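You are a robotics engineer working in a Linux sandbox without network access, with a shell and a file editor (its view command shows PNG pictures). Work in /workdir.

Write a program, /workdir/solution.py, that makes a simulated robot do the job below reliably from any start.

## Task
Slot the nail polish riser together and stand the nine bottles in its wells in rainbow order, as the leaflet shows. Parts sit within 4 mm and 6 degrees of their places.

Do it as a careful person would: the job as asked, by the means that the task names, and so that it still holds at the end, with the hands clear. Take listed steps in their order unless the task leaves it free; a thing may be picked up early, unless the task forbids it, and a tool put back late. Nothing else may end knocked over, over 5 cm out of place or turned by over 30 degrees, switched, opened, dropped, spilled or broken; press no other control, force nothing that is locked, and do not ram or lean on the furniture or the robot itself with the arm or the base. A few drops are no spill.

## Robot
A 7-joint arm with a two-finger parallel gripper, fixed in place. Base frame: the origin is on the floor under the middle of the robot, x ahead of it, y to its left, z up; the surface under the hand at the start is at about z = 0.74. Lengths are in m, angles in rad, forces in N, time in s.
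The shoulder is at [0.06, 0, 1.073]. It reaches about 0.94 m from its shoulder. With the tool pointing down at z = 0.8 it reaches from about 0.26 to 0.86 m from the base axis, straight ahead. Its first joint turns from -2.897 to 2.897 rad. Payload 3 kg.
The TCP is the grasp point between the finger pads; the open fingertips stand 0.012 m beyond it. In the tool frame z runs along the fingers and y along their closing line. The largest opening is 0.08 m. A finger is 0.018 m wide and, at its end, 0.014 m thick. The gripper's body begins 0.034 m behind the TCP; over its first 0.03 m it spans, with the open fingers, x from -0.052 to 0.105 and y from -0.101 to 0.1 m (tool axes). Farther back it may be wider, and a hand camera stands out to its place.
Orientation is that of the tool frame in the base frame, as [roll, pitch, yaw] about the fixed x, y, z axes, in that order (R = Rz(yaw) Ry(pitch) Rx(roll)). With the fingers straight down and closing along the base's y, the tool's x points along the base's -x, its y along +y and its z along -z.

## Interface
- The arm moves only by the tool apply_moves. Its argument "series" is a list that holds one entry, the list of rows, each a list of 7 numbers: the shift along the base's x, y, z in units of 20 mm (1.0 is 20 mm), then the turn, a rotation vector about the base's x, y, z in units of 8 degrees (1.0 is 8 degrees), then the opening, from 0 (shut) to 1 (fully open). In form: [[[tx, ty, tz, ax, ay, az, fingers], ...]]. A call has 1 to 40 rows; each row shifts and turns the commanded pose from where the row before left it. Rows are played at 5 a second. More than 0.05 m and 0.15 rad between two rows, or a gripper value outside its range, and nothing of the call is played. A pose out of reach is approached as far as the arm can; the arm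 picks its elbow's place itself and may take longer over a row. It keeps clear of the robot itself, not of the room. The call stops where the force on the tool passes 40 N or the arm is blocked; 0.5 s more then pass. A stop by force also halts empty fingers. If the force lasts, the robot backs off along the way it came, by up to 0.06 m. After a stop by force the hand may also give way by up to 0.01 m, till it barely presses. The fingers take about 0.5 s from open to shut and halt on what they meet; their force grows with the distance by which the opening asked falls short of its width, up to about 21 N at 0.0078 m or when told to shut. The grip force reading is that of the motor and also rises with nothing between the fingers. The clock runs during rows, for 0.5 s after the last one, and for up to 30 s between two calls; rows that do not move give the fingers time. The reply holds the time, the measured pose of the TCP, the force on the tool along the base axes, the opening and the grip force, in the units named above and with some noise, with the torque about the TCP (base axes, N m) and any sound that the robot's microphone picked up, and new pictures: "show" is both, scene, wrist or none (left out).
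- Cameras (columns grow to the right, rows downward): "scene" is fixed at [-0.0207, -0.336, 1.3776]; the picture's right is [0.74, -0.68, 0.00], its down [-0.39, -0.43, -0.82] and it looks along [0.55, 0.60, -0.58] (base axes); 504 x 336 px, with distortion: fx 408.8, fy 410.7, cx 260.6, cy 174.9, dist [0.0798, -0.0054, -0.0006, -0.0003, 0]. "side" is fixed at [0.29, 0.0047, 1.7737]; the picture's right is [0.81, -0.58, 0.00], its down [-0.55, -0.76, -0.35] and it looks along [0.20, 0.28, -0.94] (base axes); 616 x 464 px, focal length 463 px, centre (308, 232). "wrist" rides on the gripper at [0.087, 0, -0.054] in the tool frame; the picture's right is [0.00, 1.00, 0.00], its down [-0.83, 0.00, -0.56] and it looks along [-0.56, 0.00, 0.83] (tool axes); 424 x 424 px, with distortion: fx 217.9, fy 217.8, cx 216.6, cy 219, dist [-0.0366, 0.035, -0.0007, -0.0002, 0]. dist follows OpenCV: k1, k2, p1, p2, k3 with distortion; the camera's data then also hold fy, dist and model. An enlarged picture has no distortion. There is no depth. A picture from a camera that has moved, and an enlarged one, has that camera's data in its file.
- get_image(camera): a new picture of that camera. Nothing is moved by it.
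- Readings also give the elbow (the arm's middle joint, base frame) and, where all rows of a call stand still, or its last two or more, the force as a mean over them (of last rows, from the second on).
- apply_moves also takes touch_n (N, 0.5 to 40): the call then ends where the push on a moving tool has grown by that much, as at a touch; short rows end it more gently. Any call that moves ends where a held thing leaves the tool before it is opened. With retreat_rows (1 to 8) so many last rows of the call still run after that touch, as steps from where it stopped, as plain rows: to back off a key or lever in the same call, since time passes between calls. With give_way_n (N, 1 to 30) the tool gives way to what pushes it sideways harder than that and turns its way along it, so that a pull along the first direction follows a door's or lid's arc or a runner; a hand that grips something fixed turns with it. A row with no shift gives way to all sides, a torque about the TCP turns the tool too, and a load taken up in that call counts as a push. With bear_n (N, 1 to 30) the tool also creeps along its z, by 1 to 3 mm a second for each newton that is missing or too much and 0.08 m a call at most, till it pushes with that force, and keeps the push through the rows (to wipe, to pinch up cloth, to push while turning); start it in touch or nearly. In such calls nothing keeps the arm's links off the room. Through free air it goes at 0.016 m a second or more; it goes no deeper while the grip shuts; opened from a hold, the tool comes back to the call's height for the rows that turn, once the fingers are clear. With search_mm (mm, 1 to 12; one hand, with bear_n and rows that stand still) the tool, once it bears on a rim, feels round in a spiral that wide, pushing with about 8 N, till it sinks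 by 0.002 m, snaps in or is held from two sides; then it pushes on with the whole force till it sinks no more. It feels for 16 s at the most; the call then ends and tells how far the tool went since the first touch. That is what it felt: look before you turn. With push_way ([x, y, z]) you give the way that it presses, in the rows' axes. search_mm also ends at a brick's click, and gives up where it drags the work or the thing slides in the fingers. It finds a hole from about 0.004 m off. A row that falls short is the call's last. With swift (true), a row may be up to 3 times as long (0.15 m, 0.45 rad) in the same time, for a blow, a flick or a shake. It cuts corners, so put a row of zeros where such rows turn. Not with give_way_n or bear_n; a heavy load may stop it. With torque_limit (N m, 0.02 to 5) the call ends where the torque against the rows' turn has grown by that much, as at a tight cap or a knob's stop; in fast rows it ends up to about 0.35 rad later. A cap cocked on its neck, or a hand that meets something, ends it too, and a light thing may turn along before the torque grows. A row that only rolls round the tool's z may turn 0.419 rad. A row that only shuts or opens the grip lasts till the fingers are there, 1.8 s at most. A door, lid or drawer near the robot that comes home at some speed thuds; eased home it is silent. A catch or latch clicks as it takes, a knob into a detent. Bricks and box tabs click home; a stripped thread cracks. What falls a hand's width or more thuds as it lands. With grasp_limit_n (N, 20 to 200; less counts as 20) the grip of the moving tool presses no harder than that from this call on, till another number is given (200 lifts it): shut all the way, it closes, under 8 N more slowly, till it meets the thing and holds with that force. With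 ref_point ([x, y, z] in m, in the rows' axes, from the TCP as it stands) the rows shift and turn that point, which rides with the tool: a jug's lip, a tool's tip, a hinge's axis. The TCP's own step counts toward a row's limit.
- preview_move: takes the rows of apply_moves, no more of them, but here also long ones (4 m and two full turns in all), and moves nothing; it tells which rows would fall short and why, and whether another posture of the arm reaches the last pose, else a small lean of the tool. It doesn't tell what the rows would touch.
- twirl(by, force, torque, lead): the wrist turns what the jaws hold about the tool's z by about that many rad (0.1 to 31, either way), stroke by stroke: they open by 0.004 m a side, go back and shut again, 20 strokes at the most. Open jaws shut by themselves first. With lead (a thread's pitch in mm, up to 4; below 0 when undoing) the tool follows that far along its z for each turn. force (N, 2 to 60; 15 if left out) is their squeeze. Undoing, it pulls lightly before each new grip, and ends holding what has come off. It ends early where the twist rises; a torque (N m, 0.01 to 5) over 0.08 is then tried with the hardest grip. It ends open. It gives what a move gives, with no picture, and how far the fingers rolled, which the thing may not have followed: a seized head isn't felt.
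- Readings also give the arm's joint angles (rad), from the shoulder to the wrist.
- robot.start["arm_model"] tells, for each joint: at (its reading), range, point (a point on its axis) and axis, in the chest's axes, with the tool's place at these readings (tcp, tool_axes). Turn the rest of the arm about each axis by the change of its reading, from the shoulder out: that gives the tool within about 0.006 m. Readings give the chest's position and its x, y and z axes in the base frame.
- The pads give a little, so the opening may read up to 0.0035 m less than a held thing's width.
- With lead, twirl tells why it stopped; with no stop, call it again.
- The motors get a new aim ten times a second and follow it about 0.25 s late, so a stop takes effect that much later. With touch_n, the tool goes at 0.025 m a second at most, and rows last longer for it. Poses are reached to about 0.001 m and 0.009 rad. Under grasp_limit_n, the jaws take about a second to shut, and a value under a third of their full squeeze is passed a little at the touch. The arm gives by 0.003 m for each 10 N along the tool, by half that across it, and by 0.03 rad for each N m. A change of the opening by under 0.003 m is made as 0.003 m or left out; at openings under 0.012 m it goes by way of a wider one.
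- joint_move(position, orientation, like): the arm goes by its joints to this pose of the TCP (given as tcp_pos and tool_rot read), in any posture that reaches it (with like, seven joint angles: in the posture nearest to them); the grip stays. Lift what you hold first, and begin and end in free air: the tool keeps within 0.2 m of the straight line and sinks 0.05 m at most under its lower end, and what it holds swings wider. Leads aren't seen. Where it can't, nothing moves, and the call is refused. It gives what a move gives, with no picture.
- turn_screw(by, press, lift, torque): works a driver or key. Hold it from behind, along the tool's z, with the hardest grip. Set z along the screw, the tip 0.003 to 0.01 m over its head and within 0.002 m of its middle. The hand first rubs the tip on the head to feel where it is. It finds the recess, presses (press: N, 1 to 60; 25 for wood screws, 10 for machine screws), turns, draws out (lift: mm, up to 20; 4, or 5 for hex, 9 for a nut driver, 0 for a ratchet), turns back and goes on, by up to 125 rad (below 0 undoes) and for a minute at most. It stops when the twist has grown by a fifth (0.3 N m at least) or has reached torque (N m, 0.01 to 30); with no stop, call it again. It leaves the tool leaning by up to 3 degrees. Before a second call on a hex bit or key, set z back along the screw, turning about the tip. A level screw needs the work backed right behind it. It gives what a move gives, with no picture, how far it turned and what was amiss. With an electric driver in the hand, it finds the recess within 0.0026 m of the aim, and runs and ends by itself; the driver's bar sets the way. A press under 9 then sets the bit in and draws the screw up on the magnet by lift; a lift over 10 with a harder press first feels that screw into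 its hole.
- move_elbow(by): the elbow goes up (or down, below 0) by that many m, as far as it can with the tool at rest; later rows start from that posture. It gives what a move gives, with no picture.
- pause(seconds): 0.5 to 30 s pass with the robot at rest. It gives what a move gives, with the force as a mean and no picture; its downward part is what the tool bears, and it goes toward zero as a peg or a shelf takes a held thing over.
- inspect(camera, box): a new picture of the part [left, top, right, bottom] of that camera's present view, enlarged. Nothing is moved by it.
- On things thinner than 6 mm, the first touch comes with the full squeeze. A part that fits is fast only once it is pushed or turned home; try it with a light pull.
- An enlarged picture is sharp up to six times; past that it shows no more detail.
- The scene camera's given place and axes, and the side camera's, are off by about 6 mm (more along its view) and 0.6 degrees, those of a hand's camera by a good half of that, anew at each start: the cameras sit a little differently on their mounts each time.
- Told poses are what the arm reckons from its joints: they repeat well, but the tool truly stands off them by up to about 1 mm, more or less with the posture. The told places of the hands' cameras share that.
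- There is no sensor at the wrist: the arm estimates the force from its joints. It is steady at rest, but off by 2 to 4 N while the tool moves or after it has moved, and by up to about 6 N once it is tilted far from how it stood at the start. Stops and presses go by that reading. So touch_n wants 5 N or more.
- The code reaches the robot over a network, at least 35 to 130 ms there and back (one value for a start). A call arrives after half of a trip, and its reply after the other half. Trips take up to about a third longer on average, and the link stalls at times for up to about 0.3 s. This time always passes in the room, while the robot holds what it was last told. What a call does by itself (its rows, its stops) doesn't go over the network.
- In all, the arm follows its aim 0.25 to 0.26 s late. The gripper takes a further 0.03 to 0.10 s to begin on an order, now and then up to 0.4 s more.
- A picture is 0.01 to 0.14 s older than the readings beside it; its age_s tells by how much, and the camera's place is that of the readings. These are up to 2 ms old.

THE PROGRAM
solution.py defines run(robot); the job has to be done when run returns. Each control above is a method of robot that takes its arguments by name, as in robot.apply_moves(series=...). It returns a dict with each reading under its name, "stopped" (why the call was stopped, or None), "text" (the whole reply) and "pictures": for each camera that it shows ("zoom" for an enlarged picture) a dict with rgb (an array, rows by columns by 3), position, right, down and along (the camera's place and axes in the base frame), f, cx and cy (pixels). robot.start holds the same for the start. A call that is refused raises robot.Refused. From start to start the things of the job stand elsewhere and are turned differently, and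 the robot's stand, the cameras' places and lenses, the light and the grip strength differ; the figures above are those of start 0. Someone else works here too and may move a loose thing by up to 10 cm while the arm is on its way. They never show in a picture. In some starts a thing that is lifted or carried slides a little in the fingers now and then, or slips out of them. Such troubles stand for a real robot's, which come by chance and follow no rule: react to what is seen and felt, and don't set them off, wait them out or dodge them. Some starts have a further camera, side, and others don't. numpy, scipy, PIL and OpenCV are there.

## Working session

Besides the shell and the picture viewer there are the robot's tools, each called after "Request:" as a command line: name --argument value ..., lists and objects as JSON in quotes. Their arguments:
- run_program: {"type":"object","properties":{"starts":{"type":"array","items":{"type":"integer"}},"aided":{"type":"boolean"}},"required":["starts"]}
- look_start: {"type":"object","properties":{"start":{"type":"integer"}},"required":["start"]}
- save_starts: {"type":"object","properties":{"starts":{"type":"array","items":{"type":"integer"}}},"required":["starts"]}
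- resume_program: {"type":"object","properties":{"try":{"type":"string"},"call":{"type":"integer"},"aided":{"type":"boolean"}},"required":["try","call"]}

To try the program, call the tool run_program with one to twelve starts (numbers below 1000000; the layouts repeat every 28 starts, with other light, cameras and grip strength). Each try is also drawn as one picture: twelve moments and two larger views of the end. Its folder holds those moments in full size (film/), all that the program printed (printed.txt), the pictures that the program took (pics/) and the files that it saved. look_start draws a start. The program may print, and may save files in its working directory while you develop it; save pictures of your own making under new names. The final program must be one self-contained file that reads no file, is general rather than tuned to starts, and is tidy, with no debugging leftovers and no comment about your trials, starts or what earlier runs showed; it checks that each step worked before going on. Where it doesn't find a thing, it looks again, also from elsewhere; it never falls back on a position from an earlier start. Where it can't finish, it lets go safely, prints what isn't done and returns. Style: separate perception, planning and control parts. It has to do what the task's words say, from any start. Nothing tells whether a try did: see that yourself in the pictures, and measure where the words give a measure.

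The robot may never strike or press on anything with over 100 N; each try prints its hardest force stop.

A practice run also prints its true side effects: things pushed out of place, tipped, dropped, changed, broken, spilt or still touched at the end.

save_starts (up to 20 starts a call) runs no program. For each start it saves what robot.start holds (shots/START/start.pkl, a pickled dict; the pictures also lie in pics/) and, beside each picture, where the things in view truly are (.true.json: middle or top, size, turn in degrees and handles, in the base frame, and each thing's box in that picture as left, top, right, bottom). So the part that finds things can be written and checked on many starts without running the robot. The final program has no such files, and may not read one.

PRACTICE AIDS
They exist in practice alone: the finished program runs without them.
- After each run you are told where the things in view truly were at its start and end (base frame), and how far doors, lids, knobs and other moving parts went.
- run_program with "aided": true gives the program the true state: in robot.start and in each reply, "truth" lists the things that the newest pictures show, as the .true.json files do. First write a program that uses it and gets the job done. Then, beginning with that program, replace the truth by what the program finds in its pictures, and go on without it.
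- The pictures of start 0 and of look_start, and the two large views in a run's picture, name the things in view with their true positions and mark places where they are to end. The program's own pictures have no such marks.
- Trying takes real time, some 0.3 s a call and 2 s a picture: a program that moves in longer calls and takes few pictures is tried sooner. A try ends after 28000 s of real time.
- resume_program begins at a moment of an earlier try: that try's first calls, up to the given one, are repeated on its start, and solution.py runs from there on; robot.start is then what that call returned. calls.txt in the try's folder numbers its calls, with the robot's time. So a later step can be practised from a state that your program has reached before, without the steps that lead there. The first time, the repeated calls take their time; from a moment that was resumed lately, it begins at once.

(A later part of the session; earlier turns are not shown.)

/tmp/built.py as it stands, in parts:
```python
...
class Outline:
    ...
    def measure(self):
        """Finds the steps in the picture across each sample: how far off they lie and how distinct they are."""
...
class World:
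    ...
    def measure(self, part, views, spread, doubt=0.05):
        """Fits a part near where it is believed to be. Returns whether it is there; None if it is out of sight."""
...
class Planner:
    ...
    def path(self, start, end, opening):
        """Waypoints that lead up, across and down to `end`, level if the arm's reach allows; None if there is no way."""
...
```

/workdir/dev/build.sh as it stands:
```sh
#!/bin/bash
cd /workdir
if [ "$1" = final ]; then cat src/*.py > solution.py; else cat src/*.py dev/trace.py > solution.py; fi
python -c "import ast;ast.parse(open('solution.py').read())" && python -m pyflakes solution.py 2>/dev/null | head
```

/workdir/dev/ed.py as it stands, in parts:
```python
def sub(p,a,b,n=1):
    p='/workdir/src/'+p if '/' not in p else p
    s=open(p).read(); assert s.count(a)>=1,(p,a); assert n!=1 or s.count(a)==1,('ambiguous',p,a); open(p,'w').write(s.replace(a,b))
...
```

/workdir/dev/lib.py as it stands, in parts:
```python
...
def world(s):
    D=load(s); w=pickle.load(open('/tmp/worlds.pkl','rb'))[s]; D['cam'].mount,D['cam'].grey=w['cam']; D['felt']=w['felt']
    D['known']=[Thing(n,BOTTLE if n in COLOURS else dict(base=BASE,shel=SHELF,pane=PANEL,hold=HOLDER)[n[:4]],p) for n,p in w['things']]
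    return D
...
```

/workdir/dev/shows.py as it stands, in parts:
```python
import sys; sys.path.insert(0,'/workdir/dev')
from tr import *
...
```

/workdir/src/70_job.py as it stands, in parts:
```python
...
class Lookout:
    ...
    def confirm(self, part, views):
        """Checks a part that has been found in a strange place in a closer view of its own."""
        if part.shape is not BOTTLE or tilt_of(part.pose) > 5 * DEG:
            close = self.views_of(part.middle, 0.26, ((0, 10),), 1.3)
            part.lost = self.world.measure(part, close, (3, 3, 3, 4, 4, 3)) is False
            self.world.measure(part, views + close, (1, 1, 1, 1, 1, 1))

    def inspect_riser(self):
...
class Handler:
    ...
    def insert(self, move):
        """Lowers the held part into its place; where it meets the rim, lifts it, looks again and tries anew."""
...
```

```bash
cd /workdir; cat > /tmp/e5.py <<'E'
import sys; sys.path.insert(0,'/workdir/dev')
from ed import *
sub('70_job.py','''            part.lost = self.world.measure(part, close, (3, 3, 3, 4, 4, 3)) is False
            self.world.measure(part, views + close, (1, 1, 1, 1, 1, 1))
''','''            part.lost = (self.world.measure(part, close, (3, 3, 3, 4, 4, 3)) is False
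                         or self.world.measure(part, views + close, (1, 1, 1, 1, 1, 1)) is False)
''')
E
python /tmp/e5.py; cat src/20_views.py; grep -h "measure .* False" runs/02[12]*/trace.txt | awk '$10>0' | cut -c1-140 | head -30
```

```text
# ======================================================================================
# Perception
# ======================================================================================

def ramp(values, low, high):
    """0 at `low`, 1 at `high`, linear between and level beyond."""
    return np.clip((values - low) / (high - low), 0, 1).astype(np.float32)


def sample(image, pixels, outside=0.0):
    """The image's values at these (column, row) positions, interpolated."""
    flat = np.asarray(pixels, np.float32).reshape(-1, 2)
    padded = np.zeros((-(-len(flat) // 1024) * 1024 + 1024, 2), np.float32)
    padded[:len(flat)] = flat
    values = cv2.remap(image, padded.reshape(-1, 1024, 2), None, cv2.INTER_LINEAR,
                       borderMode=cv2.BORDER_CONSTANT, borderValue=(outside,) * 4)
    return values.reshape(len(padded), -1)[:len(flat)].reshape(pixels.shape[:-1] + image.shape[2:])


def camera_pose(picture):
    return frame_of(picture["position"], picture["right"], picture["down"], picture["along"])


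@dataclass
class Camera:
    """What has been learnt of a camera: its true place against its told one, and how the grey felt looks to it."""
    mount: np.ndarray = field(default_factory=pose_of)
    grey: np.ndarray = field(default_factory=lambda: np.full(3, 110, np.float32))


class View:
    """A picture with its camera, and with the hand and its load where the camera rides on the hand."""

    def __init__(self, picture, camera=None, tool=None, opening=OPEN, load=None):
        rgb = np.asarray(picture["rgb"])
        self.f, self.centre = picture["f"], np.array([picture["cx"], picture["cy"]])
        self.size = np.array(rgb.shape[1::-1])
        if picture.get("dist") is not None:
            lens = np.array([[self.f, 0, self.centre[0]], [0, picture.get("fy", self.f), self.centre[1]], [0, 0, 1]])
            pinhole = np.array([[self.f, 0, self.centre[0]], [0, self.f, self.centre[1]], [0, 0, 1]])
            rgb = cv2.undistort(rgb, lens, np.asarray(picture["dist"], float), None, pinhole)
        self.rgb = rgb
        self.image = cv2.GaussianBlur(rgb.astype(np.float32), (0, 0), 0.6)
        self.told = camera_pose(picture)
        self.camera, self.tool = camera or Camera(), tool
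        self.free = np.ones(rgb.shape[:2], np.float32)
        self.clear = self.free
        if tool is not None:
            hand = hand_solids(round(opening / MM))
            self.free = 1 - self.cover([moved(tool, solid.corners) for solid in hand[:7]], 2 * MM)
            carried = [] if load is None else [moved(load.pose, solid.corners) for solid in load.shape.solids]
            self.clear = self.free * (1 - self.cover(carried, 2 * MM))
        self.cache = {}

    @property
    def pose(self):
        return self.told @ self.camera.mount

    @property
    def eye(self):
        return self.pose[:3, 3]

    def project(self, points):
        """Pixel positions of points; those behind the camera come out far off the picture."""
        local = moved(inverse(self.pose), points)
        pixels = self.f * local[..., :2] / np.maximum(local[..., 2:], 1e-3) + self.centre
        return np.where(local[..., 2:] > 1e-3, np.clip(pixels, -2e4, 2e4), -2e4)

    def cover(self, hulls, margin):
        """A mask of the pixels that convex bodies with these corners take up."""
        mask = np.zeros(self.rgb.shape[:2], np.uint8)
        for corners in hulls:
            grown = corners + margin * unit(corners - corners.mean(0))
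            if (moved(inverse(self.pose), grown)[:, 2] > 2e-3).all():
                cv2.fillConvexPoly(mask, cv2.convexHull(np.round(self.project(grown)).astype(np.int32)), 1)
        return mask.astype(np.float32)


class Grid:
    """A level raster over part of the table, for pictures redrawn as seen from straight above."""

    def __init__(self, frame, xs, ys, cell):
        self.frame, self.cell = frame, cell
        self.xs, self.ys = np.arange(*xs, cell), np.arange(*ys, cell)

    def points(self, z):
        xs, ys = np.meshgrid(self.xs, self.ys)
        points = moved(self.frame, np.stack([xs, ys, np.zeros_like(xs)], -1))
        points[..., 2] = z
        return points

    def redraw(self, view, image, z):
        """The image on the level z, and a mask of the cells that it shows with the raster's area behind them."""
        pixels = view.project(self.points(z))
        eye, stretch = moved(inverse(self.frame), view.eye), (view.eye[2] - TABLE_Z) / max(view.eye[2] - z, MM)
        within = [np.abs(e + (ticks - e) * stretch - ticks.mean()) <= np.ptp(ticks) / 2
                  for e, ticks in zip(eye, (self.xs, self.ys))]
        shown = (sample(view.clear, pixels) > 0.99) & np.outer(within[1], within[0])
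        return sample(image, pixels), shown.astype(np.float32)

    def blend(self, views, image_of, z):
        """The mean of the views' images on the level z, and a mask of the cells that any of them shows."""
        images, masks = zip(*(self.redraw(view, image_of(view), z) for view in views))
        count = sum(masks)
        return sum(image * mask for image, mask in zip(images, masks)) / np.maximum(count, 1), np.minimum(count, 1)

    def pose(self, row, column, z, yaw):
        pose = self.frame @ flat_pose(self.xs[column], self.ys[row], 0, yaw)
        pose[2, 3] = z
        return pose

    def gather(self, image, offsets, yaw):
        """For each cell, the image at these offsets from it, turned by `yaw`: one layer for each offset."""
        steps = np.round(moved(flat_pose(0, 0, 0, yaw), offsets)[:, :2] / self.cell).astype(int)
        pad = np.abs(steps).max()
        padded = np.pad(image, pad)
        height, width = image.shape
        return [padded[pad + dy:pad + dy + height, pad + dx:pad + dx + width] for dx, dy in steps]
  35   104   measure panel 2 False m 0.42 n 195 [ 0.  0. -0. -0. -0.  0.] err [-72.4 389.3  -0.4] tilt 2.8/0
  35   104   measure panel 2 False m 0.44 n 242 [ 0.  0. -0. -0. -0.  0.] err [-72.4 389.3  -0.4] tilt 2.8/0
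  62   160   measure shelf 3 False m 0.20 n 201 [ 0.  0.  0. -0. -0.  0.] err [ 52.8 -24.3   3.3] tilt 5.0/0
 108   232   measure panel 1 False m 0.11 n 294 [ 0.  0.  0.  0.  0. -0.] err [ 157.1  -30.  -187.6] tilt 8.5/27
 108   232   measure red False m 0.26 n 276 [0. 0. 0. 0. 0. 0.] err [ 0.2  0.1 -0.6] tilt 0.4/0
 108   232   measure yellow False m 0.38 n 279 [-0. -0.  0.  0. -0. -0.] err [ 0.  -0.1 -0.4] tilt 0.5/0
 108   232   measure teal False m 0.24 n 138 [ 0.  0.  0.  0. -0.  0.] err [0.1 0.2 0.7] tilt 0.3/0
 108   232   measure blue False m 0.26 n 276 [ 0.  0.  0.  0. -0. -0.] err [-0.4  0.7  0. ] tilt 0.5/0
 108   232   measure purple False m 0.44 n 276 [ 0. -0.  0. -0.  0. -0.] err [-0.4  0.   0.4] tilt 0.5/0
  53   144   measure teal False m 0.24 n 218 [ 0. -0.  0. -0. -0. -0.] err [  2.3 -40.4  16.6] tilt 0.4/76
  98   285   measure panel 2 False m 0.31 n 399 [ 0. -0.  0. -0. -0.  0.] err [-103.6  254.5   26.1] tilt 0.3/94
  98   285   measure panel 2 False m 0.32 n 375 [0. 0. 0. 0. 0. 0.] err [-103.6  254.5   26.1] tilt 0.3/94
  99   216   measure shelf 3 False m 0.43 n 417 [-0.  0.  0. -0.  0.  0.] err [-0.7  0.7 -0.5] tilt 0.1/0
 103   252   measure shelf 3 False m 0.61 n 210 [ 0.  0.  0. -0.  0.  0.] err [ -1.7 -25.2  31.2] tilt 11.6/0
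 103   252   measure shelf 3 False m 0.68 n 385 [ 0.  0.  0. -0.  0.  0.] err [ -1.7 -25.2  31.2] tilt 11.6/0
  53   135   measure teal False m 0.34 n 251 [-0.  0.  0. -0.  0.  0.] err [-22.6  47.3  -1.7] tilt 0.1/0
  53   135   measure black False m 0.24 n 278 [ 0.  0.  0. -0. -0.  0.] err [ 47.6 -28.9  23.9] tilt 0.3/90
 184   453   measure blue False m 0.47 n 314 [ 0. -0. -0.  0. -0.  0.] err [ 16.6   7.4 -22.6] tilt 9.4/0
 219   539   measure blue False m 0.38 n 106 [ 0. -0. -0.  0. -0.  0.] err [ 16.6   6.4 -22.6] tilt 9.4/0
```

```bash
cd /workdir; dev/build.sh final; cp -r src /tmp/src_023; wc solution.py; grep -n "_FAULTS\|pickle\|open(" solution.py
```

```text
  2080  13261 104757 solution.py
```

Request:
run_program --starts '[112,113,114,115,116,117,118,119,120,121,122,123]'

```text
start 112: the program ran to its end; ended at 513 s after 271 calls; force stops 0; side effects: none; picture: runs/023_start112/film.png
truly, at the start (base frame, m): riser base middle [0.606, 0.251, 0.756], turned 173.0 degrees; stepped side panel middle [0.567, -0.121, 0.803], turned -90.0 degrees; stepped side panel middle [0.567, -0.169, 0.803], turned -90.0 degrees; riser shelf middle [0.444, 0.522, 0.754], turned -46.0 degrees; riser shelf middle [0.588, 0.52, 0.756], turned -90.0 degrees; riser shelf middle [0.693, 0.495, 0.756], turned -83.0 degrees; polish bottle middle [0.582, 0.012, 0.787], turned -7.0 degrees; polish bottle middle [0.618, -0.065, 0.787], turned 116.0 degrees; polish bottle middle [0.518, 0.016, 0.787], turned -48.0 degrees; polish bottle middle [0.643, 0.064, 0.787], turned 34.0 degrees; polish bottle middle [0.363, 0.127, 0.779], turned 13.0 degrees; polish bottle middle [0.405, -0.026, 0.779], turned 70.0 degrees; polish bottle middle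 [0.521, -0.073, 0.787], turned 105.0 degrees; polish bottle middle [0.392, 0.037, 0.779], turned 112.0 degrees; polish bottle middle [0.629, 0.006, 0.787], turned -90.0 degrees
truly, at the end (base frame, m): riser base middle [0.606, 0.251, 0.756], turned 173.0 degrees; stepped side panel middle [0.502, 0.264, 0.804], turned -7.0 degrees; stepped side panel middle [0.711, 0.239, 0.804], turned -7.0 degrees; riser shelf middle [0.607, 0.252, 0.816], turned 173.0 degrees; riser shelf middle [0.601, 0.202, 0.786], turned 173.0 degrees; riser shelf middle [0.613, 0.301, 0.846], turned 173.0 degrees; polish bottle middle [0.554, 0.309, 0.883], turned -16.0 degrees; polish bottle middle [0.614, 0.302, 0.883], turned 117.0 degrees; polish bottle middle [0.674, 0.295, 0.883], turned -58.0 degrees; polish bottle middle [0.548, 0.259, 0.853], turned 50.0 degrees; polish bottle middle [0.608, 0.252, 0.853], turned -132.0 degrees; polish bottle middle [0.667, 0.245, 0.853], turned 22.0 degrees; polish bottle middle [0.542, 0.21, 0.823], turned 151.0 degrees; polish bottle middle [0.601, 0.202, 0.823], turned 25.0 degrees; polish bottle middle [0.662, 0.195, 0.823], turned -23.0 degrees; beige felt board middle [0.66, 0.24, 0.744], turned -90.0 degrees
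The riser is built and the nine bottles stand in rainbow order.

start 113: the program ran to its end; ended at 679 s after 329 calls; force stops 0; side effects: none; picture: runs/023_start113/film.png
truly, at the start (base frame, m): riser base middle [0.645, 0.214, 0.756], turned 178.0 degrees; stepped side panel middle [0.617, -0.171, 0.803], turned -90.0 degrees; stepped side panel middle [0.617, -0.219, 0.803], turned -90.0 degrees; riser shelf middle [0.478, 0.421, 0.753], turned -20.0 degrees; riser shelf middle [0.638, 0.47, 0.756], turned -90.0 degrees; riser shelf middle [0.715, 0.47, 0.756], turned -90.0 degrees; polish bottle middle [0.463, -0.003, 0.779], turned 178.0 degrees; polish bottle middle [0.608, -0.119, 0.787], turned -58.0 degrees; polish bottle middle [0.682, 0.025, 0.787], turned -164.0 degrees; polish bottle middle [0.381, -0.011, 0.779], turned -2.0 degrees; polish bottle middle [0.417, 0.076, 0.779], turned 13.0 degrees; polish bottle middle [0.617, -0.042, 0.787], turned -45.0 degrees; polish bottle middle [0.658, 0.092, 0.787], turned 92.0 degrees; polish bottle middle [0.683, -0.032, 0.787], turned 21.0 degrees; polish bottle middle [0.558, 0.028, 0.787], turned -26.0 degrees
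truly, at the end (base frame, m): riser base middle [0.645, 0.214, 0.756], turned 178.0 degrees; stepped side panel middle [0.541, 0.217, 0.804], turned -2.0 degrees; stepped side panel middle [0.75, 0.21, 0.804], turned -2.0 degrees; riser shelf middle [0.645, 0.163, 0.786], turned 178.0 degrees; riser shelf middle [0.646, 0.214, 0.816], turned 178.0 degrees; riser shelf middle [0.647, 0.264, 0.846], turned 178.0 degrees; polish bottle middle [0.588, 0.266, 0.883], turned 176.0 degrees; polish bottle middle [0.648, 0.265, 0.883], turned -80.0 degrees; polish bottle middle [0.708, 0.263, 0.883], turned -171.0 degrees; polish bottle middle [0.587, 0.217, 0.853], turned -138.0 degrees; polish bottle middle [0.647, 0.215, 0.853], turned -104.0 degrees; polish bottle middle [0.706, 0.213, 0.853], turned 33.0 degrees; polish bottle middle [0.585, 0.166, 0.823], turned 77.0 degrees; polish bottle middle [0.645, 0.164, 0.823], turned 97.0 degrees; polish bottle middle [0.705, 0.161, 0.823], turned 43.0 degrees; beige felt board middle [0.71, 0.19, 0.744], turned -90.0 degrees
Setback: stopped in row 5: the held thing left the tool; the commanded pose is now the measured one
Setback: stopped in row 3: the held thing left the tool; the commanded pose is now the measured one
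Setback: stopped in row 3: the held thing left the tool; the commanded pose is now the measured one
Setback: stopped in row 3: the held thing left the tool; the commanded pose is now the measured one
Setback: stopped in row 3: the held thing left the tool; the commanded pose is now the measured one
The riser is built and the nine bottles stand in rainbow order.

start 114: the program ran to its end; ended at 516 s after 260 calls; force stops 0; side effects: none; picture: runs/023_start114/film.png
truly, at the start (base frame, m): riser base middle [0.622, 0.306, 0.756], turned -167.0 degrees; stepped side panel middle [0.567, -0.071, 0.803], turned -90.0 degrees; stepped side panel middle [0.567, -0.119, 0.803], turned -90.0 degrees; riser shelf middle [0.447, 0.565, 0.754], turned 125.0 degrees; riser shelf middle [0.588, 0.57, 0.756], turned -90.0 degrees; riser shelf middle [0.665, 0.57, 0.756], turned -90.0 degrees; polish bottle middle [0.34, 0.11, 0.779], turned 138.0 degrees; polish bottle middle [0.632, 0.024, 0.787], turned -123.0 degrees; polish bottle middle [0.505, 0.118, 0.787], turned -90.0 degrees; polish bottle middle [0.567, -0.006, 0.787], turned -90.0 degrees; polish bottle middle [0.629, 0.118, 0.787], turned -90.0 degrees; polish bottle middle [0.409, 0.065, 0.779], turned -70.0 degrees; polish bottle middle [0.556, 0.103, 0.787], turned 175.0 degrees; polish bottle middle [0.51, -0.02, 0.787], turned -99.0 degrees; polish bottle middle [0.431, 0.125, 0.779], turned 65.0 degrees
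truly, at the end (base frame, m): riser base middle [0.622, 0.306, 0.756], turned -167.0 degrees; stepped side panel middle [0.52, 0.282, 0.804], turned 13.0 degrees; stepped side panel middle [0.725, 0.329, 0.804], turned 13.0 degrees; riser shelf middle [0.634, 0.257, 0.786], turned 13.0 degrees; riser shelf middle [0.623, 0.305, 0.816], turned -167.0 degrees; riser shelf middle [0.612, 0.354, 0.846], turned 13.0 degrees; polish bottle middle [0.554, 0.34, 0.883], turned 134.0 degrees; polish bottle middle [0.613, 0.355, 0.883], turned -111.0 degrees; polish bottle middle [0.672, 0.367, 0.883], turned -106.0 degrees; polish bottle middle [0.565, 0.292, 0.853], turned -17.0 degrees; polish bottle middle [0.624, 0.305, 0.853], turned 2.0 degrees; polish bottle middle [0.682, 0.319, 0.853], turned -126.0 degrees; polish bottle middle [0.577, 0.244, 0.823], turned -136.0 degrees; polish bottle middle [0.635, 0.258, 0.823], turned 6.0 degrees; polish bottle middle [0.692, 0.271, 0.823], turned 17.0 degrees; beige felt board middle [0.66, 0.29, 0.744], turned -90.0 degrees
The riser is built and the nine bottles stand in rainbow order.

start 115: the program ran to its end; ended at 554 s after 299 calls; force stops 0; side effects: none; picture: runs/023_start115/film.png
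truly, at the start (base frame, m): riser base middle [0.584, 0.236, 0.756], turned -177.0 degrees; stepped side panel middle [0.617, -0.121, 0.803], turned -90.0 degrees; stepped side panel middle [0.617, -0.169, 0.803], turned -90.0 degrees; riser shelf middle [0.451, 0.5, 0.748], turned -82.0 degrees; riser shelf middle [0.638, 0.52, 0.756], turned -90.0 degrees; riser shelf middle [0.715, 0.52, 0.756], turned -90.0 degrees; polish bottle middle [0.617, 0.006, 0.787], turned -90.0 degrees; polish bottle middle [0.679, -0.056, 0.787], turned -90.0 degrees; polish bottle middle [0.555, 0.068, 0.787], turned -90.0 degrees; polish bottle middle [0.58, -0.058, 0.787], turned 93.0 degrees; polish bottle middle [0.439, 0.024, 0.779], turned -33.0 degrees; polish bottle middle [0.555, 0.006, 0.787], turned -90.0 degrees; polish bottle middle [0.635, 0.069, 0.787], turned 163.0 degrees; polish bottle middle [0.466, 0.079, 0.779], turned 108.0 degrees; polish bottle middle [0.679, 0.006, 0.787], turned -90.0 degrees
truly, at the end (base frame, m): riser base middle [0.584, 0.236, 0.756], turned -177.0 degrees; stepped side panel middle [0.689, 0.242, 0.804], turned 3.0 degrees; stepped side panel middle [0.48, 0.23, 0.804], turned 3.0 degrees; riser shelf middle [0.588, 0.186, 0.786], turned -177.0 degrees; riser shelf middle [0.584, 0.236, 0.816], turned -177.0 degrees; riser shelf middle [0.582, 0.286, 0.846], turned -177.0 degrees; polish bottle middle [0.523, 0.282, 0.883], turned -102.0 degrees; polish bottle middle [0.583, 0.286, 0.883], turned -53.0 degrees; polish bottle middle [0.642, 0.29, 0.883], turned -93.0 degrees; polish bottle middle [0.526, 0.232, 0.853], turned 148.0 degrees; polish bottle middle [0.585, 0.237, 0.853], turned -78.0 degrees; polish bottle middle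 [0.645, 0.239, 0.853], turned -13.0 degrees; polish bottle middle [0.528, 0.183, 0.823], turned -170.0 degrees; polish bottle middle [0.588, 0.186, 0.823], turned -169.0 degrees; polish bottle middle [0.648, 0.19, 0.823], turned -27.0 degrees; beige felt board middle [0.71, 0.24, 0.744], turned -90.0 degrees
Setback: panel 2 has swung in the fingers
The riser is built and the nine bottles stand in rainbow order.

start 116: the program ran to its end; ended at 503 s after 174 calls; force stops 0; side effects: none; picture: runs/023_start116/film.png
truly, at the start (base frame, m): riser base middle [0.577, 0.29, 0.756], turned -90.0 degrees; stepped side panel middle [0.567, -0.071, 0.803], turned -90.0 degrees; stepped side panel middle [0.567, -0.119, 0.803], turned -90.0 degrees; riser shelf middle [0.388, 0.511, 0.748], turned 72.0 degrees; riser shelf middle [0.585, 0.638, 0.756], turned -88.0 degrees; riser shelf middle [0.715, 0.579, 0.756], turned -117.0 degrees; polish bottle middle [0.372, 0.155, 0.779], turned -145.0 degrees; polish bottle middle [0.633, -0.023, 0.787], turned 22.0 degrees; polish bottle middle [0.42, 0.135, 0.755], turned -89.0 degrees; polish bottle middle [0.567, -0.006, 0.787], turned -90.0 degrees; polish bottle middle [0.465, 0.053, 0.779], turned -103.0 degrees; polish bottle middle [0.567, 0.081, 0.787], turned -95.0 degrees; polish bottle middle [0.373, 0.08, 0.779], turned 135.0 degrees; polish bottle middle [0.505, -0.006, 0.787], turned -90.0 degrees; polish bottle middle [0.624, 0.11, 0.787], turned -115.0 degrees; panel holder middle [0.577, -0.095, 0.756], turned -90.0 degrees
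truly, at the end (base frame, m): riser base middle [0.577, 0.29, 0.756], turned -90.0 degrees; stepped side panel middle [0.577, 0.395, 0.804], turned -90.0 degrees; stepped side panel middle [0.577, 0.185, 0.804], turned -90.0 degrees; riser shelf middle [0.527, 0.29, 0.786], turned 90.0 degrees; riser shelf middle [0.577, 0.29, 0.816], turned -90.0 degrees; riser shelf middle [0.627, 0.29, 0.846], turned -90.0 degrees; polish bottle middle [0.627, 0.349, 0.883], turned 117.0 degrees; polish bottle middle [0.627, 0.29, 0.883], turned -50.0 degrees; polish bottle middle [0.421, 0.129, 0.755], turned -87.0 degrees; polish bottle middle [0.567, -0.006, 0.787], turned -90.0 degrees; polish bottle middle [0.739, 0.011, 0.787], turned 161.0 degrees; polish bottle middle [0.567, 0.081, 0.787], turned -95.0 degrees; polish bottle middle [0.373, 0.08, 0.779], turned 135.0 degrees; polish bottle middle [0.505, -0.006, 0.787], turned -90.0 degrees; polish bottle middle [0.624, 0.11, 0.787], turned -115.0 degrees; beige felt board middle [0.66, 0.29, 0.744], turned -90.0 degrees
Setback: the next part can't be seen or can't be got at
Setback: the next part can't be seen or can't be got at
Setback: the next part can't be seen or can't be got at
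Setback: the next part can't be seen or can't be got at
Stopped: it isn't getting any further. Not in place: yellow, green, teal, blue, purple, pink, black.

start 117: the program ran to its end; ended at 521 s after 265 calls; force stops 0; side effects: none; picture: runs/023_start117/film.png
truly, at the start (base frame, m): riser base middle [0.536, 0.274, 0.756], turned 175.0 degrees; stepped side panel middle [0.567, -0.121, 0.803], turned -90.0 degrees; stepped side panel middle [0.567, -0.169, 0.803], turned -90.0 degrees; riser shelf middle [0.445, 0.53, 0.753], turned -123.0 degrees; riser shelf middle [0.588, 0.52, 0.756], turned -90.0 degrees; riser shelf middle [0.665, 0.52, 0.756], turned -90.0 degrees; polish bottle middle [0.573, 0.055, 0.787], turned -96.0 degrees; polish bottle middle [0.629, -0.056, 0.787], turned -90.0 degrees; polish bottle middle [0.467, 0.124, 0.779], turned -177.0 degrees; polish bottle middle [0.506, -0.032, 0.787], turned 118.0 degrees; polish bottle middle [0.629, 0.068, 0.787], turned -90.0 degrees; polish bottle middle [0.401, 0.131, 0.779], turned 37.0 degrees; polish bottle middle [0.343, 0.081, 0.779], turned 26.0 degrees; polish bottle middle [0.426, 0.019, 0.779], turned 121.0 degrees; polish bottle middle [0.629, 0.006, 0.787], turned -90.0 degrees; panel holder middle [0.577, -0.145, 0.756], turned -90.0 degrees
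truly, at the end (base frame, m): riser base middle [0.536, 0.274, 0.756], turned 175.0 degrees; stepped side panel middle [0.641, 0.264, 0.804], turned -5.0 degrees; stepped side panel middle [0.432, 0.284, 0.804], turned -5.0 degrees; riser shelf middle [0.532, 0.224, 0.786], turned 175.0 degrees; riser shelf middle [0.537, 0.274, 0.816], turned 175.0 degrees; riser shelf middle [0.541, 0.324, 0.846], turned 175.0 degrees; polish bottle middle [0.482, 0.329, 0.883], turned -107.0 degrees; polish bottle middle [0.542, 0.323, 0.883], turned -61.0 degrees; polish bottle middle [0.602, 0.318, 0.883], turned 163.0 degrees; polish bottle middle [0.478, 0.279, 0.853], turned 163.0 degrees; polish bottle middle [0.537, 0.273, 0.853], turned 3.0 degrees; polish bottle middle [0.597, 0.267, 0.853], turned -31.0 degrees; polish bottle middle [0.472, 0.229, 0.823], turned -68.0 degrees; polish bottle middle [0.532, 0.223, 0.823], turned 9.0 degrees; polish bottle middle [0.592, 0.218, 0.823], turned -21.0 degrees; beige felt board middle [0.66, 0.24, 0.744], turned -90.0 degrees
The riser is built and the nine bottles stand in rainbow order.

start 118: the program ran to its end; ended at 576 s after 272 calls; force stops 0; side effects: none; picture: runs/023_start118/film.png
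truly, at the start (base frame, m): riser base middle [0.577, 0.29, 0.756], turned -90.0 degrees; stepped side panel middle [0.567, -0.071, 0.803], turned -90.0 degrees; stepped side panel middle [0.567, -0.119, 0.803], turned -90.0 degrees; riser shelf middle [0.422, 0.49, 0.753], turned -161.0 degrees; riser shelf middle [0.588, 0.57, 0.756], turned -90.0 degrees; riser shelf middle [0.714, 0.547, 0.756], turned 96.0 degrees; polish bottle middle [0.381, 0.017, 0.779], turned 26.0 degrees; polish bottle middle [0.621, 0.025, 0.787], turned -89.0 degrees; polish bottle middle [0.499, 0.07, 0.787], turned -177.0 degrees; polish bottle middle [0.426, 0.084, 0.779], turned -52.0 degrees; polish bottle middle [0.629, 0.118, 0.787], turned -90.0 degrees; polish bottle middle [0.503, 0.015, 0.787], turned -19.0 degrees; polish bottle middle [0.567, 0.118, 0.787], turned -90.0 degrees; polish bottle middle [0.371, 0.168, 0.779], turned -95.0 degrees; polish bottle middle [0.554, 0.069, 0.787], turned -162.0 degrees; beige felt board middle [0.66, 0.29, 0.744], turned -90.0 degrees
truly, at the end (base frame, m): riser base middle [0.577, 0.29, 0.756], turned -90.0 degrees; stepped side panel middle [0.577, 0.395, 0.804], turned -90.0 degrees; stepped side panel middle [0.578, 0.185, 0.804], turned -90.0 degrees; riser shelf middle [0.528, 0.291, 0.786], turned 90.0 degrees; riser shelf middle [0.578, 0.291, 0.816], turned -90.0 degrees; riser shelf middle [0.627, 0.291, 0.846], turned -89.0 degrees; polish bottle middle [0.627, 0.352, 0.883], turned -51.0 degrees; polish bottle middle [0.627, 0.29, 0.883], turned -136.0 degrees; polish bottle middle [0.627, 0.232, 0.883], turned 72.0 degrees; polish bottle middle [0.577, 0.352, 0.853], turned 86.0 degrees; polish bottle middle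 [0.577, 0.291, 0.853], turned 170.0 degrees; polish bottle middle [0.577, 0.231, 0.853], turned -80.0 degrees; polish bottle middle [0.527, 0.351, 0.823], turned -162.0 degrees; polish bottle middle [0.529, 0.291, 0.823], turned 31.0 degrees; polish bottle middle [0.529, 0.23, 0.823], turned 161.0 degrees; beige felt board middle [0.66, 0.29, 0.744], turned -90.0 degrees
Setback: stopped in row 10: the force on the tool changed by as much as was asked; the commanded pose now lies on the row's line, as far along as the tool got
The riser is built and the nine bottles stand in rainbow order.

start 119: the program ran to its end; ended at 574 s after 309 calls; force stops 0; side effects: none; picture: runs/023_start119/film.png
truly, at the start (base frame, m): riser base middle [0.592, 0.26, 0.756], turned 18.0 degrees; stepped side panel middle [0.567, -0.121, 0.803], turned -90.0 degrees; stepped side panel middle [0.567, -0.169, 0.803], turned -90.0 degrees; riser shelf middle [0.511, 0.52, 0.756], turned -90.0 degrees; riser shelf middle [0.604, 0.521, 0.756], turned 90.0 degrees; riser shelf middle [0.68, 0.561, 0.756], turned 85.0 degrees; polish bottle middle [0.567, 0.006, 0.787], turned -90.0 degrees; polish bottle middle [0.629, -0.056, 0.787], turned -90.0 degrees; polish bottle middle [0.556, -0.059, 0.787], turned -19.0 degrees; polish bottle middle [0.415, 0.103, 0.779], turned -91.0 degrees; polish bottle middle [0.594, 0.062, 0.787], turned -25.0 degrees; polish bottle middle [0.505, 0.006, 0.787], turned -90.0 degrees; polish bottle middle [0.418, 0.038, 0.779], turned -30.0 degrees; polish bottle middle [0.535, 0.075, 0.787], turned -109.0 degrees; polish bottle middle [0.629, 0.006, 0.787], turned -90.0 degrees; panel holder middle [0.577, -0.145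, 0.756], turned -90.0 degrees
truly, at the end (base frame, m): riser base middle [0.592, 0.259, 0.756], turned 18.0 degrees; stepped side panel middle [0.492, 0.227, 0.804], turned 18.0 degrees; stepped side panel middle [0.692, 0.291, 0.804], turned 18.0 degrees; riser shelf middle [0.608, 0.211, 0.786], turned 18.0 degrees; riser shelf middle [0.593, 0.259, 0.816], turned -162.0 degrees; riser shelf middle [0.577, 0.307, 0.846], turned 18.0 degrees; polish bottle middle [0.521, 0.288, 0.883], turned -103.0 degrees; polish bottle middle [0.578, 0.307, 0.883], turned -38.0 degrees; polish bottle middle [0.635, 0.325, 0.883], turned 6.0 degrees; polish bottle middle [0.537, 0.241, 0.853], turned 122.0 degrees; polish bottle middle [0.593, 0.258, 0.853], turned 47.0 degrees; polish bottle middle [0.651, 0.277, 0.853], turned -118.0 degrees; polish bottle middle [0.552, 0.193, 0.823], turned -151.0 degrees; polish bottle middle [0.609, 0.211, 0.823], turned -9.0 degrees; polish bottle middle [0.666, 0.229, 0.823], turned -118.0 degrees; beige felt board middle [0.66, 0.24, 0.744], turned -90.0 degrees
Setback: panel 1 has swung in the fingers
The riser is built and the nine bottles stand in rainbow order.

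start 120: the program ran to its end; ended at 589 s after 289 calls; force stops 0; side effects: none; picture: runs/023_start120/film.png
truly, at the start (base frame, m): riser base middle [0.66, 0.224, 0.756], turned 178.0 degrees; stepped side panel middle [0.617, -0.121, 0.803], turned -90.0 degrees; stepped side panel middle [0.617, -0.169, 0.803], turned -90.0 degrees; riser shelf middle [0.431, 0.49, 0.752], turned 28.0 degrees; riser shelf middle [0.638, 0.52, 0.756], turned -90.0 degrees; riser shelf middle [0.716, 0.504, 0.756], turned -98.0 degrees; polish bottle middle [0.617, 0.006, 0.787], turned -90.0 degrees; polish bottle middle [0.679, 0.061, 0.787], turned 9.0 degrees; polish bottle middle [0.478, 0.078, 0.755], turned -108.0 degrees; polish bottle middle [0.617, -0.056, 0.787], turned -90.0 degrees; polish bottle middle [0.393, 0.064, 0.779], turned 173.0 degrees; polish bottle middle [0.555, 0.006, 0.787], turned -90.0 degrees; polish bottle middle [0.463, 0.039, 0.779], turned -118.0 degrees; polish bottle middle [0.555, -0.056, 0.787], turned -90.0 degrees; polish bottle middle [0.695, 0.014, 0.787], turned 5.0 degrees
truly, at the end (base frame, m): riser base middle [0.66, 0.224, 0.756], turned 178.0 degrees; stepped side panel middle [0.555, 0.228, 0.804], turned -2.0 degrees; stepped side panel middle [0.765, 0.22, 0.804], turned -2.0 degrees; riser shelf middle [0.659, 0.174, 0.786], turned 178.0 degrees; riser shelf middle [0.661, 0.224, 0.816], turned 178.0 degrees; riser shelf middle [0.663, 0.275, 0.846], turned -2.0 degrees; polish bottle middle [0.603, 0.277, 0.883], turned -123.0 degrees; polish bottle middle [0.663, 0.275, 0.883], turned 31.0 degrees; polish bottle middle [0.723, 0.273, 0.883], turned 158.0 degrees; polish bottle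 middle [0.601, 0.227, 0.853], turned -27.0 degrees; polish bottle middle [0.661, 0.224, 0.853], turned 70.0 degrees; polish bottle middle [0.722, 0.222, 0.853], turned -153.0 degrees; polish bottle middle [0.599, 0.177, 0.823], turned -65.0 degrees; polish bottle middle [0.659, 0.174, 0.823], turned -12.0 degrees; polish bottle middle [0.718, 0.172, 0.823], turned -44.0 degrees; beige felt board middle [0.71, 0.24, 0.744], turned -90.0 degrees
The riser is built and the nine bottles stand in rainbow order.

start 121: the program ran to its end; ended at 511 s after 260 calls; force stops 0; side effects: none; picture: runs/023_start121/film.png
truly, at the start (base frame, m): riser base middle [0.309, 0.578, 0.756], turned -45.0 degrees; stepped side panel middle [0.557, 0.316, 0.803], turned -45.0 degrees; stepped side panel middle [0.591, 0.282, 0.803], turned -45.0 degrees; riser shelf middle [0.064, 0.729, 0.756], turned -45.0 degrees; riser shelf middle [0.004, 0.599, 0.748], turned 103.0 degrees; riser shelf middle [0.193, 0.832, 0.756], turned 111.0 degrees; polish bottle middle [0.421, 0.376, 0.787], turned -69.0 degrees; polish bottle middle [0.506, 0.443, 0.787], turned -51.0 degrees; polish bottle middle [0.384, 0.427, 0.787], turned -132.0 degrees; polish bottle middle [0.563, 0.405, 0.787], turned -148.0 degrees; polish bottle middle [0.474, 0.484, 0.787], turned 36.0 degrees; polish bottle middle [0.33, 0.256, 0.779], turned 146.0 degrees; polish bottle middle [0.275, 0.364, 0.779], turned -89.0 degrees; polish bottle middle [0.467, 0.318, 0.787], turned -45.0 degrees; polish bottle middle [0.363, 0.331, 0.779], turned -12.0 degrees; beige felt board middle [0.367, 0.637, 0.744], turned -45.0 degrees
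truly, at the end (base frame, m): riser base middle [0.309, 0.578, 0.756], turned -45.0 degrees; stepped side panel middle [0.234, 0.652, 0.804], turned -45.0 degrees; stepped side panel middle [0.383, 0.503, 0.804], turned -45.0 degrees; riser shelf middle [0.274, 0.542, 0.786], turned -45.0 degrees; riser shelf middle [0.309, 0.577, 0.816], turned 135.0 degrees; riser shelf middle [0.344, 0.612, 0.846], turned 135.0 degrees; polish bottle middle [0.302, 0.654, 0.883], turned -141.0 degrees; polish bottle middle [0.344, 0.612, 0.883], turned -153.0 degrees; polish bottle middle [0.387, 0.569, 0.883], turned 119.0 degrees; polish bottle middle [0.266, 0.619, 0.853], turned 162.0 degrees; polish bottle middle [0.309, 0.577, 0.853], turned -25.0 degrees; polish bottle middle [0.351, 0.534, 0.853], turned -26.0 degrees; polish bottle middle [0.232, 0.584, 0.823], turned -142.0 degrees; polish bottle middle [0.275, 0.542, 0.823], turned -48.0 degrees; polish bottle middle [0.317, 0.5, 0.823], turned 6.0 degrees; beige felt board middle [0.367, 0.637, 0.744], turned -45.0 degrees
The riser is built and the nine bottles stand in rainbow order.

start 122: the program ran to its end; ended at 545 s after 291 calls; force stops 0; side effects: none; picture: runs/023_start122/film.png
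truly, at the start (base frame, m): riser base middle [0.491, 0.144, 0.756], turned 145.0 degrees; stepped side panel middle [0.567, -0.221, 0.803], turned -90.0 degrees; stepped side panel middle [0.567, -0.269, 0.803], turned -90.0 degrees; riser shelf middle [0.418, 0.342, 0.753], turned -1.0 degrees; riser shelf middle [0.588, 0.42, 0.756], turned -90.0 degrees; riser shelf middle [0.704, 0.335, 0.756], turned -88.0 degrees; polish bottle middle [0.433, -0.044, 0.779], turned 36.0 degrees; polish bottle middle [0.629, -0.156, 0.787], turned -90.0 degrees; polish bottle middle [0.505, -0.032, 0.787], turned -90.0 degrees; polish bottle middle [0.499, -0.145, 0.787], turned -164.0 degrees; polish bottle middle [0.629, -0.032, 0.787], turned -90.0 degrees; polish bottle middle [0.518, -0.089, 0.787], turned -103.0 degrees; polish bottle middle [0.567, -0.032, 0.787], turned -90.0 degrees; polish bottle middle [0.442, -0.134, 0.779], turned -130.0 degrees; polish bottle middle [0.6, -0.101, 0.787], turned -86.0 degrees; panel holder middle [0.577, -0.245, 0.756], turned -90.0 degrees
truly, at the end (base frame, m): riser base middle [0.491, 0.144, 0.756], turned 145.0 degrees; stepped side panel middle [0.406, 0.205, 0.804], turned -35.0 degrees; stepped side panel middle [0.577, 0.083, 0.804], turned -35.0 degrees; riser shelf middle [0.521, 0.185, 0.846], turned -35.0 degrees; riser shelf middle [0.492, 0.145, 0.816], turned 145.0 degrees; riser shelf middle [0.463, 0.104, 0.786], turned 145.0 degrees; polish bottle middle [0.472, 0.22, 0.883], turned -9.0 degrees; polish bottle middle [0.522, 0.185, 0.883], turned -112.0 degrees; polish bottle middle [0.57, 0.15, 0.883], turned -137.0 degrees; polish bottle middle [0.443, 0.179, 0.853], turned -154.0 degrees; polish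 bottle middle [0.492, 0.144, 0.853], turned -17.0 degrees; polish bottle middle [0.542, 0.11, 0.853], turned -84.0 degrees; polish bottle middle [0.414, 0.139, 0.823], turned -76.0 degrees; polish bottle middle [0.462, 0.105, 0.823], turned -45.0 degrees; polish bottle middle [0.512, 0.069, 0.823], turned -23.0 degrees; beige felt board middle [0.66, 0.14, 0.744], turned -90.0 degrees
Setback: stopped in row 3: the held thing left the tool; the commanded pose is now the measured one
The riser is built and the nine bottles stand in rainbow order.

start 123: the program ran to its end; ended at 533 s after 274 calls; force stops 0; side effects: none; picture: runs/023_start123/film.png
truly, at the start (base frame, m): riser base middle [0.342, 0.638, 0.756], turned 42.0 degrees; stepped side panel middle [0.557, 0.315, 0.803], turned -45.0 degrees; stepped side panel middle [0.591, 0.281, 0.803], turned -45.0 degrees; riser shelf middle [0.074, 0.721, 0.756], turned 140.0 degrees; riser shelf middle [0.119, 0.783, 0.756], turned -45.0 degrees; riser shelf middle [0.218, 0.857, 0.756], turned -13.0 degrees; polish bottle middle [0.568, 0.401, 0.787], turned 169.0 degrees; polish bottle middle [0.321, 0.249, 0.779], turned -37.0 degrees; polish bottle middle [0.474, 0.412, 0.787], turned -113.0 degrees; polish bottle middle [0.314, 0.353, 0.779], turned -26.0 degrees; polish bottle middle [0.467, 0.493, 0.787], turned -45.0 degrees; polish bottle middle [0.502, 0.359, 0.787], turned -58.0 degrees; polish bottle middle [0.403, 0.486, 0.787], turned 170.0 degrees; polish bottle middle [0.346, 0.445, 0.787], turned 169.0 degrees; polish bottle middle [0.39, 0.396, 0.787], turned 39.0 degrees; panel holder middle [0.581, 0.305, 0.756], turned -45.0 degrees
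truly, at the end (base frame, m): riser base middle [0.342, 0.638, 0.756], turned 42.0 degrees; stepped side panel middle [0.264, 0.569, 0.804], turned 42.0 degrees; stepped side panel middle [0.421, 0.708, 0.804], turned 42.0 degrees; riser shelf middle [0.376, 0.602, 0.786], turned 41.0 degrees; riser shelf middle [0.343, 0.639, 0.816], turned -138.0 degrees; riser shelf middle [0.309, 0.676, 0.846], turned 42.0 degrees; polish bottle middle [0.265, 0.637, 0.883], turned 176.0 degrees; polish bottle middle [0.31, 0.677, 0.883], turned -34.0 degrees; polish bottle middle [0.354, 0.717, 0.883], turned -143.0 degrees; polish bottle middle [0.299, 0.599, 0.853], turned 12.0 degrees; polish bottle middle [0.343, 0.638, 0.853], turned 39.0 degrees; polish bottle middle [0.389, 0.679, 0.853], turned -98.0 degrees; polish bottle middle [0.332, 0.562, 0.823], turned -153.0 degrees; polish bottle middle [0.377, 0.602, 0.823], turned -111.0 degrees; polish bottle middle [0.421, 0.643, 0.823], turned 7.0 degrees; beige felt board middle [0.368, 0.636, 0.744], turned -45.0 degrees
Setback: stopped in row 3: the held thing left the tool; the commanded pose is now the measured one
The riser is built and the nine bottles stand in rainbow order.
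```

```bash
cd /workdir; ls runs | tail -15; ls runs/023_start116; cat runs/023_start116/printed.txt; wc -l src/*.py
```

```text
022_start52
022_start6
022_start80
023_start112
023_start113
023_start114
023_start115
023_start116
023_start117
023_start118
023_start119
023_start120
023_start121
023_start122
023_start123
calls.txt
film
film.png
pics
printed.txt
solution.py
Setback: the next part can't be seen or can't be got at
Setback: the next part can't be seen or can't be got at
Setback: the next part can't be seen or can't be got at
Setback: the next part can't be seen or can't be got at
Stopped: it isn't getting any further. Not in place: yellow, green, teal, blue, purple, pink, black.
   394 src/10_geometry.py
   120 src/20_views.py
   198 src/25_fit.py
   237 src/30_find.py
   257 src/35_world.py
    53 src/40_reach.py
   376 src/45_plan.py
    72 src/60_control.py
   373 src/70_job.py
  2080 total
```

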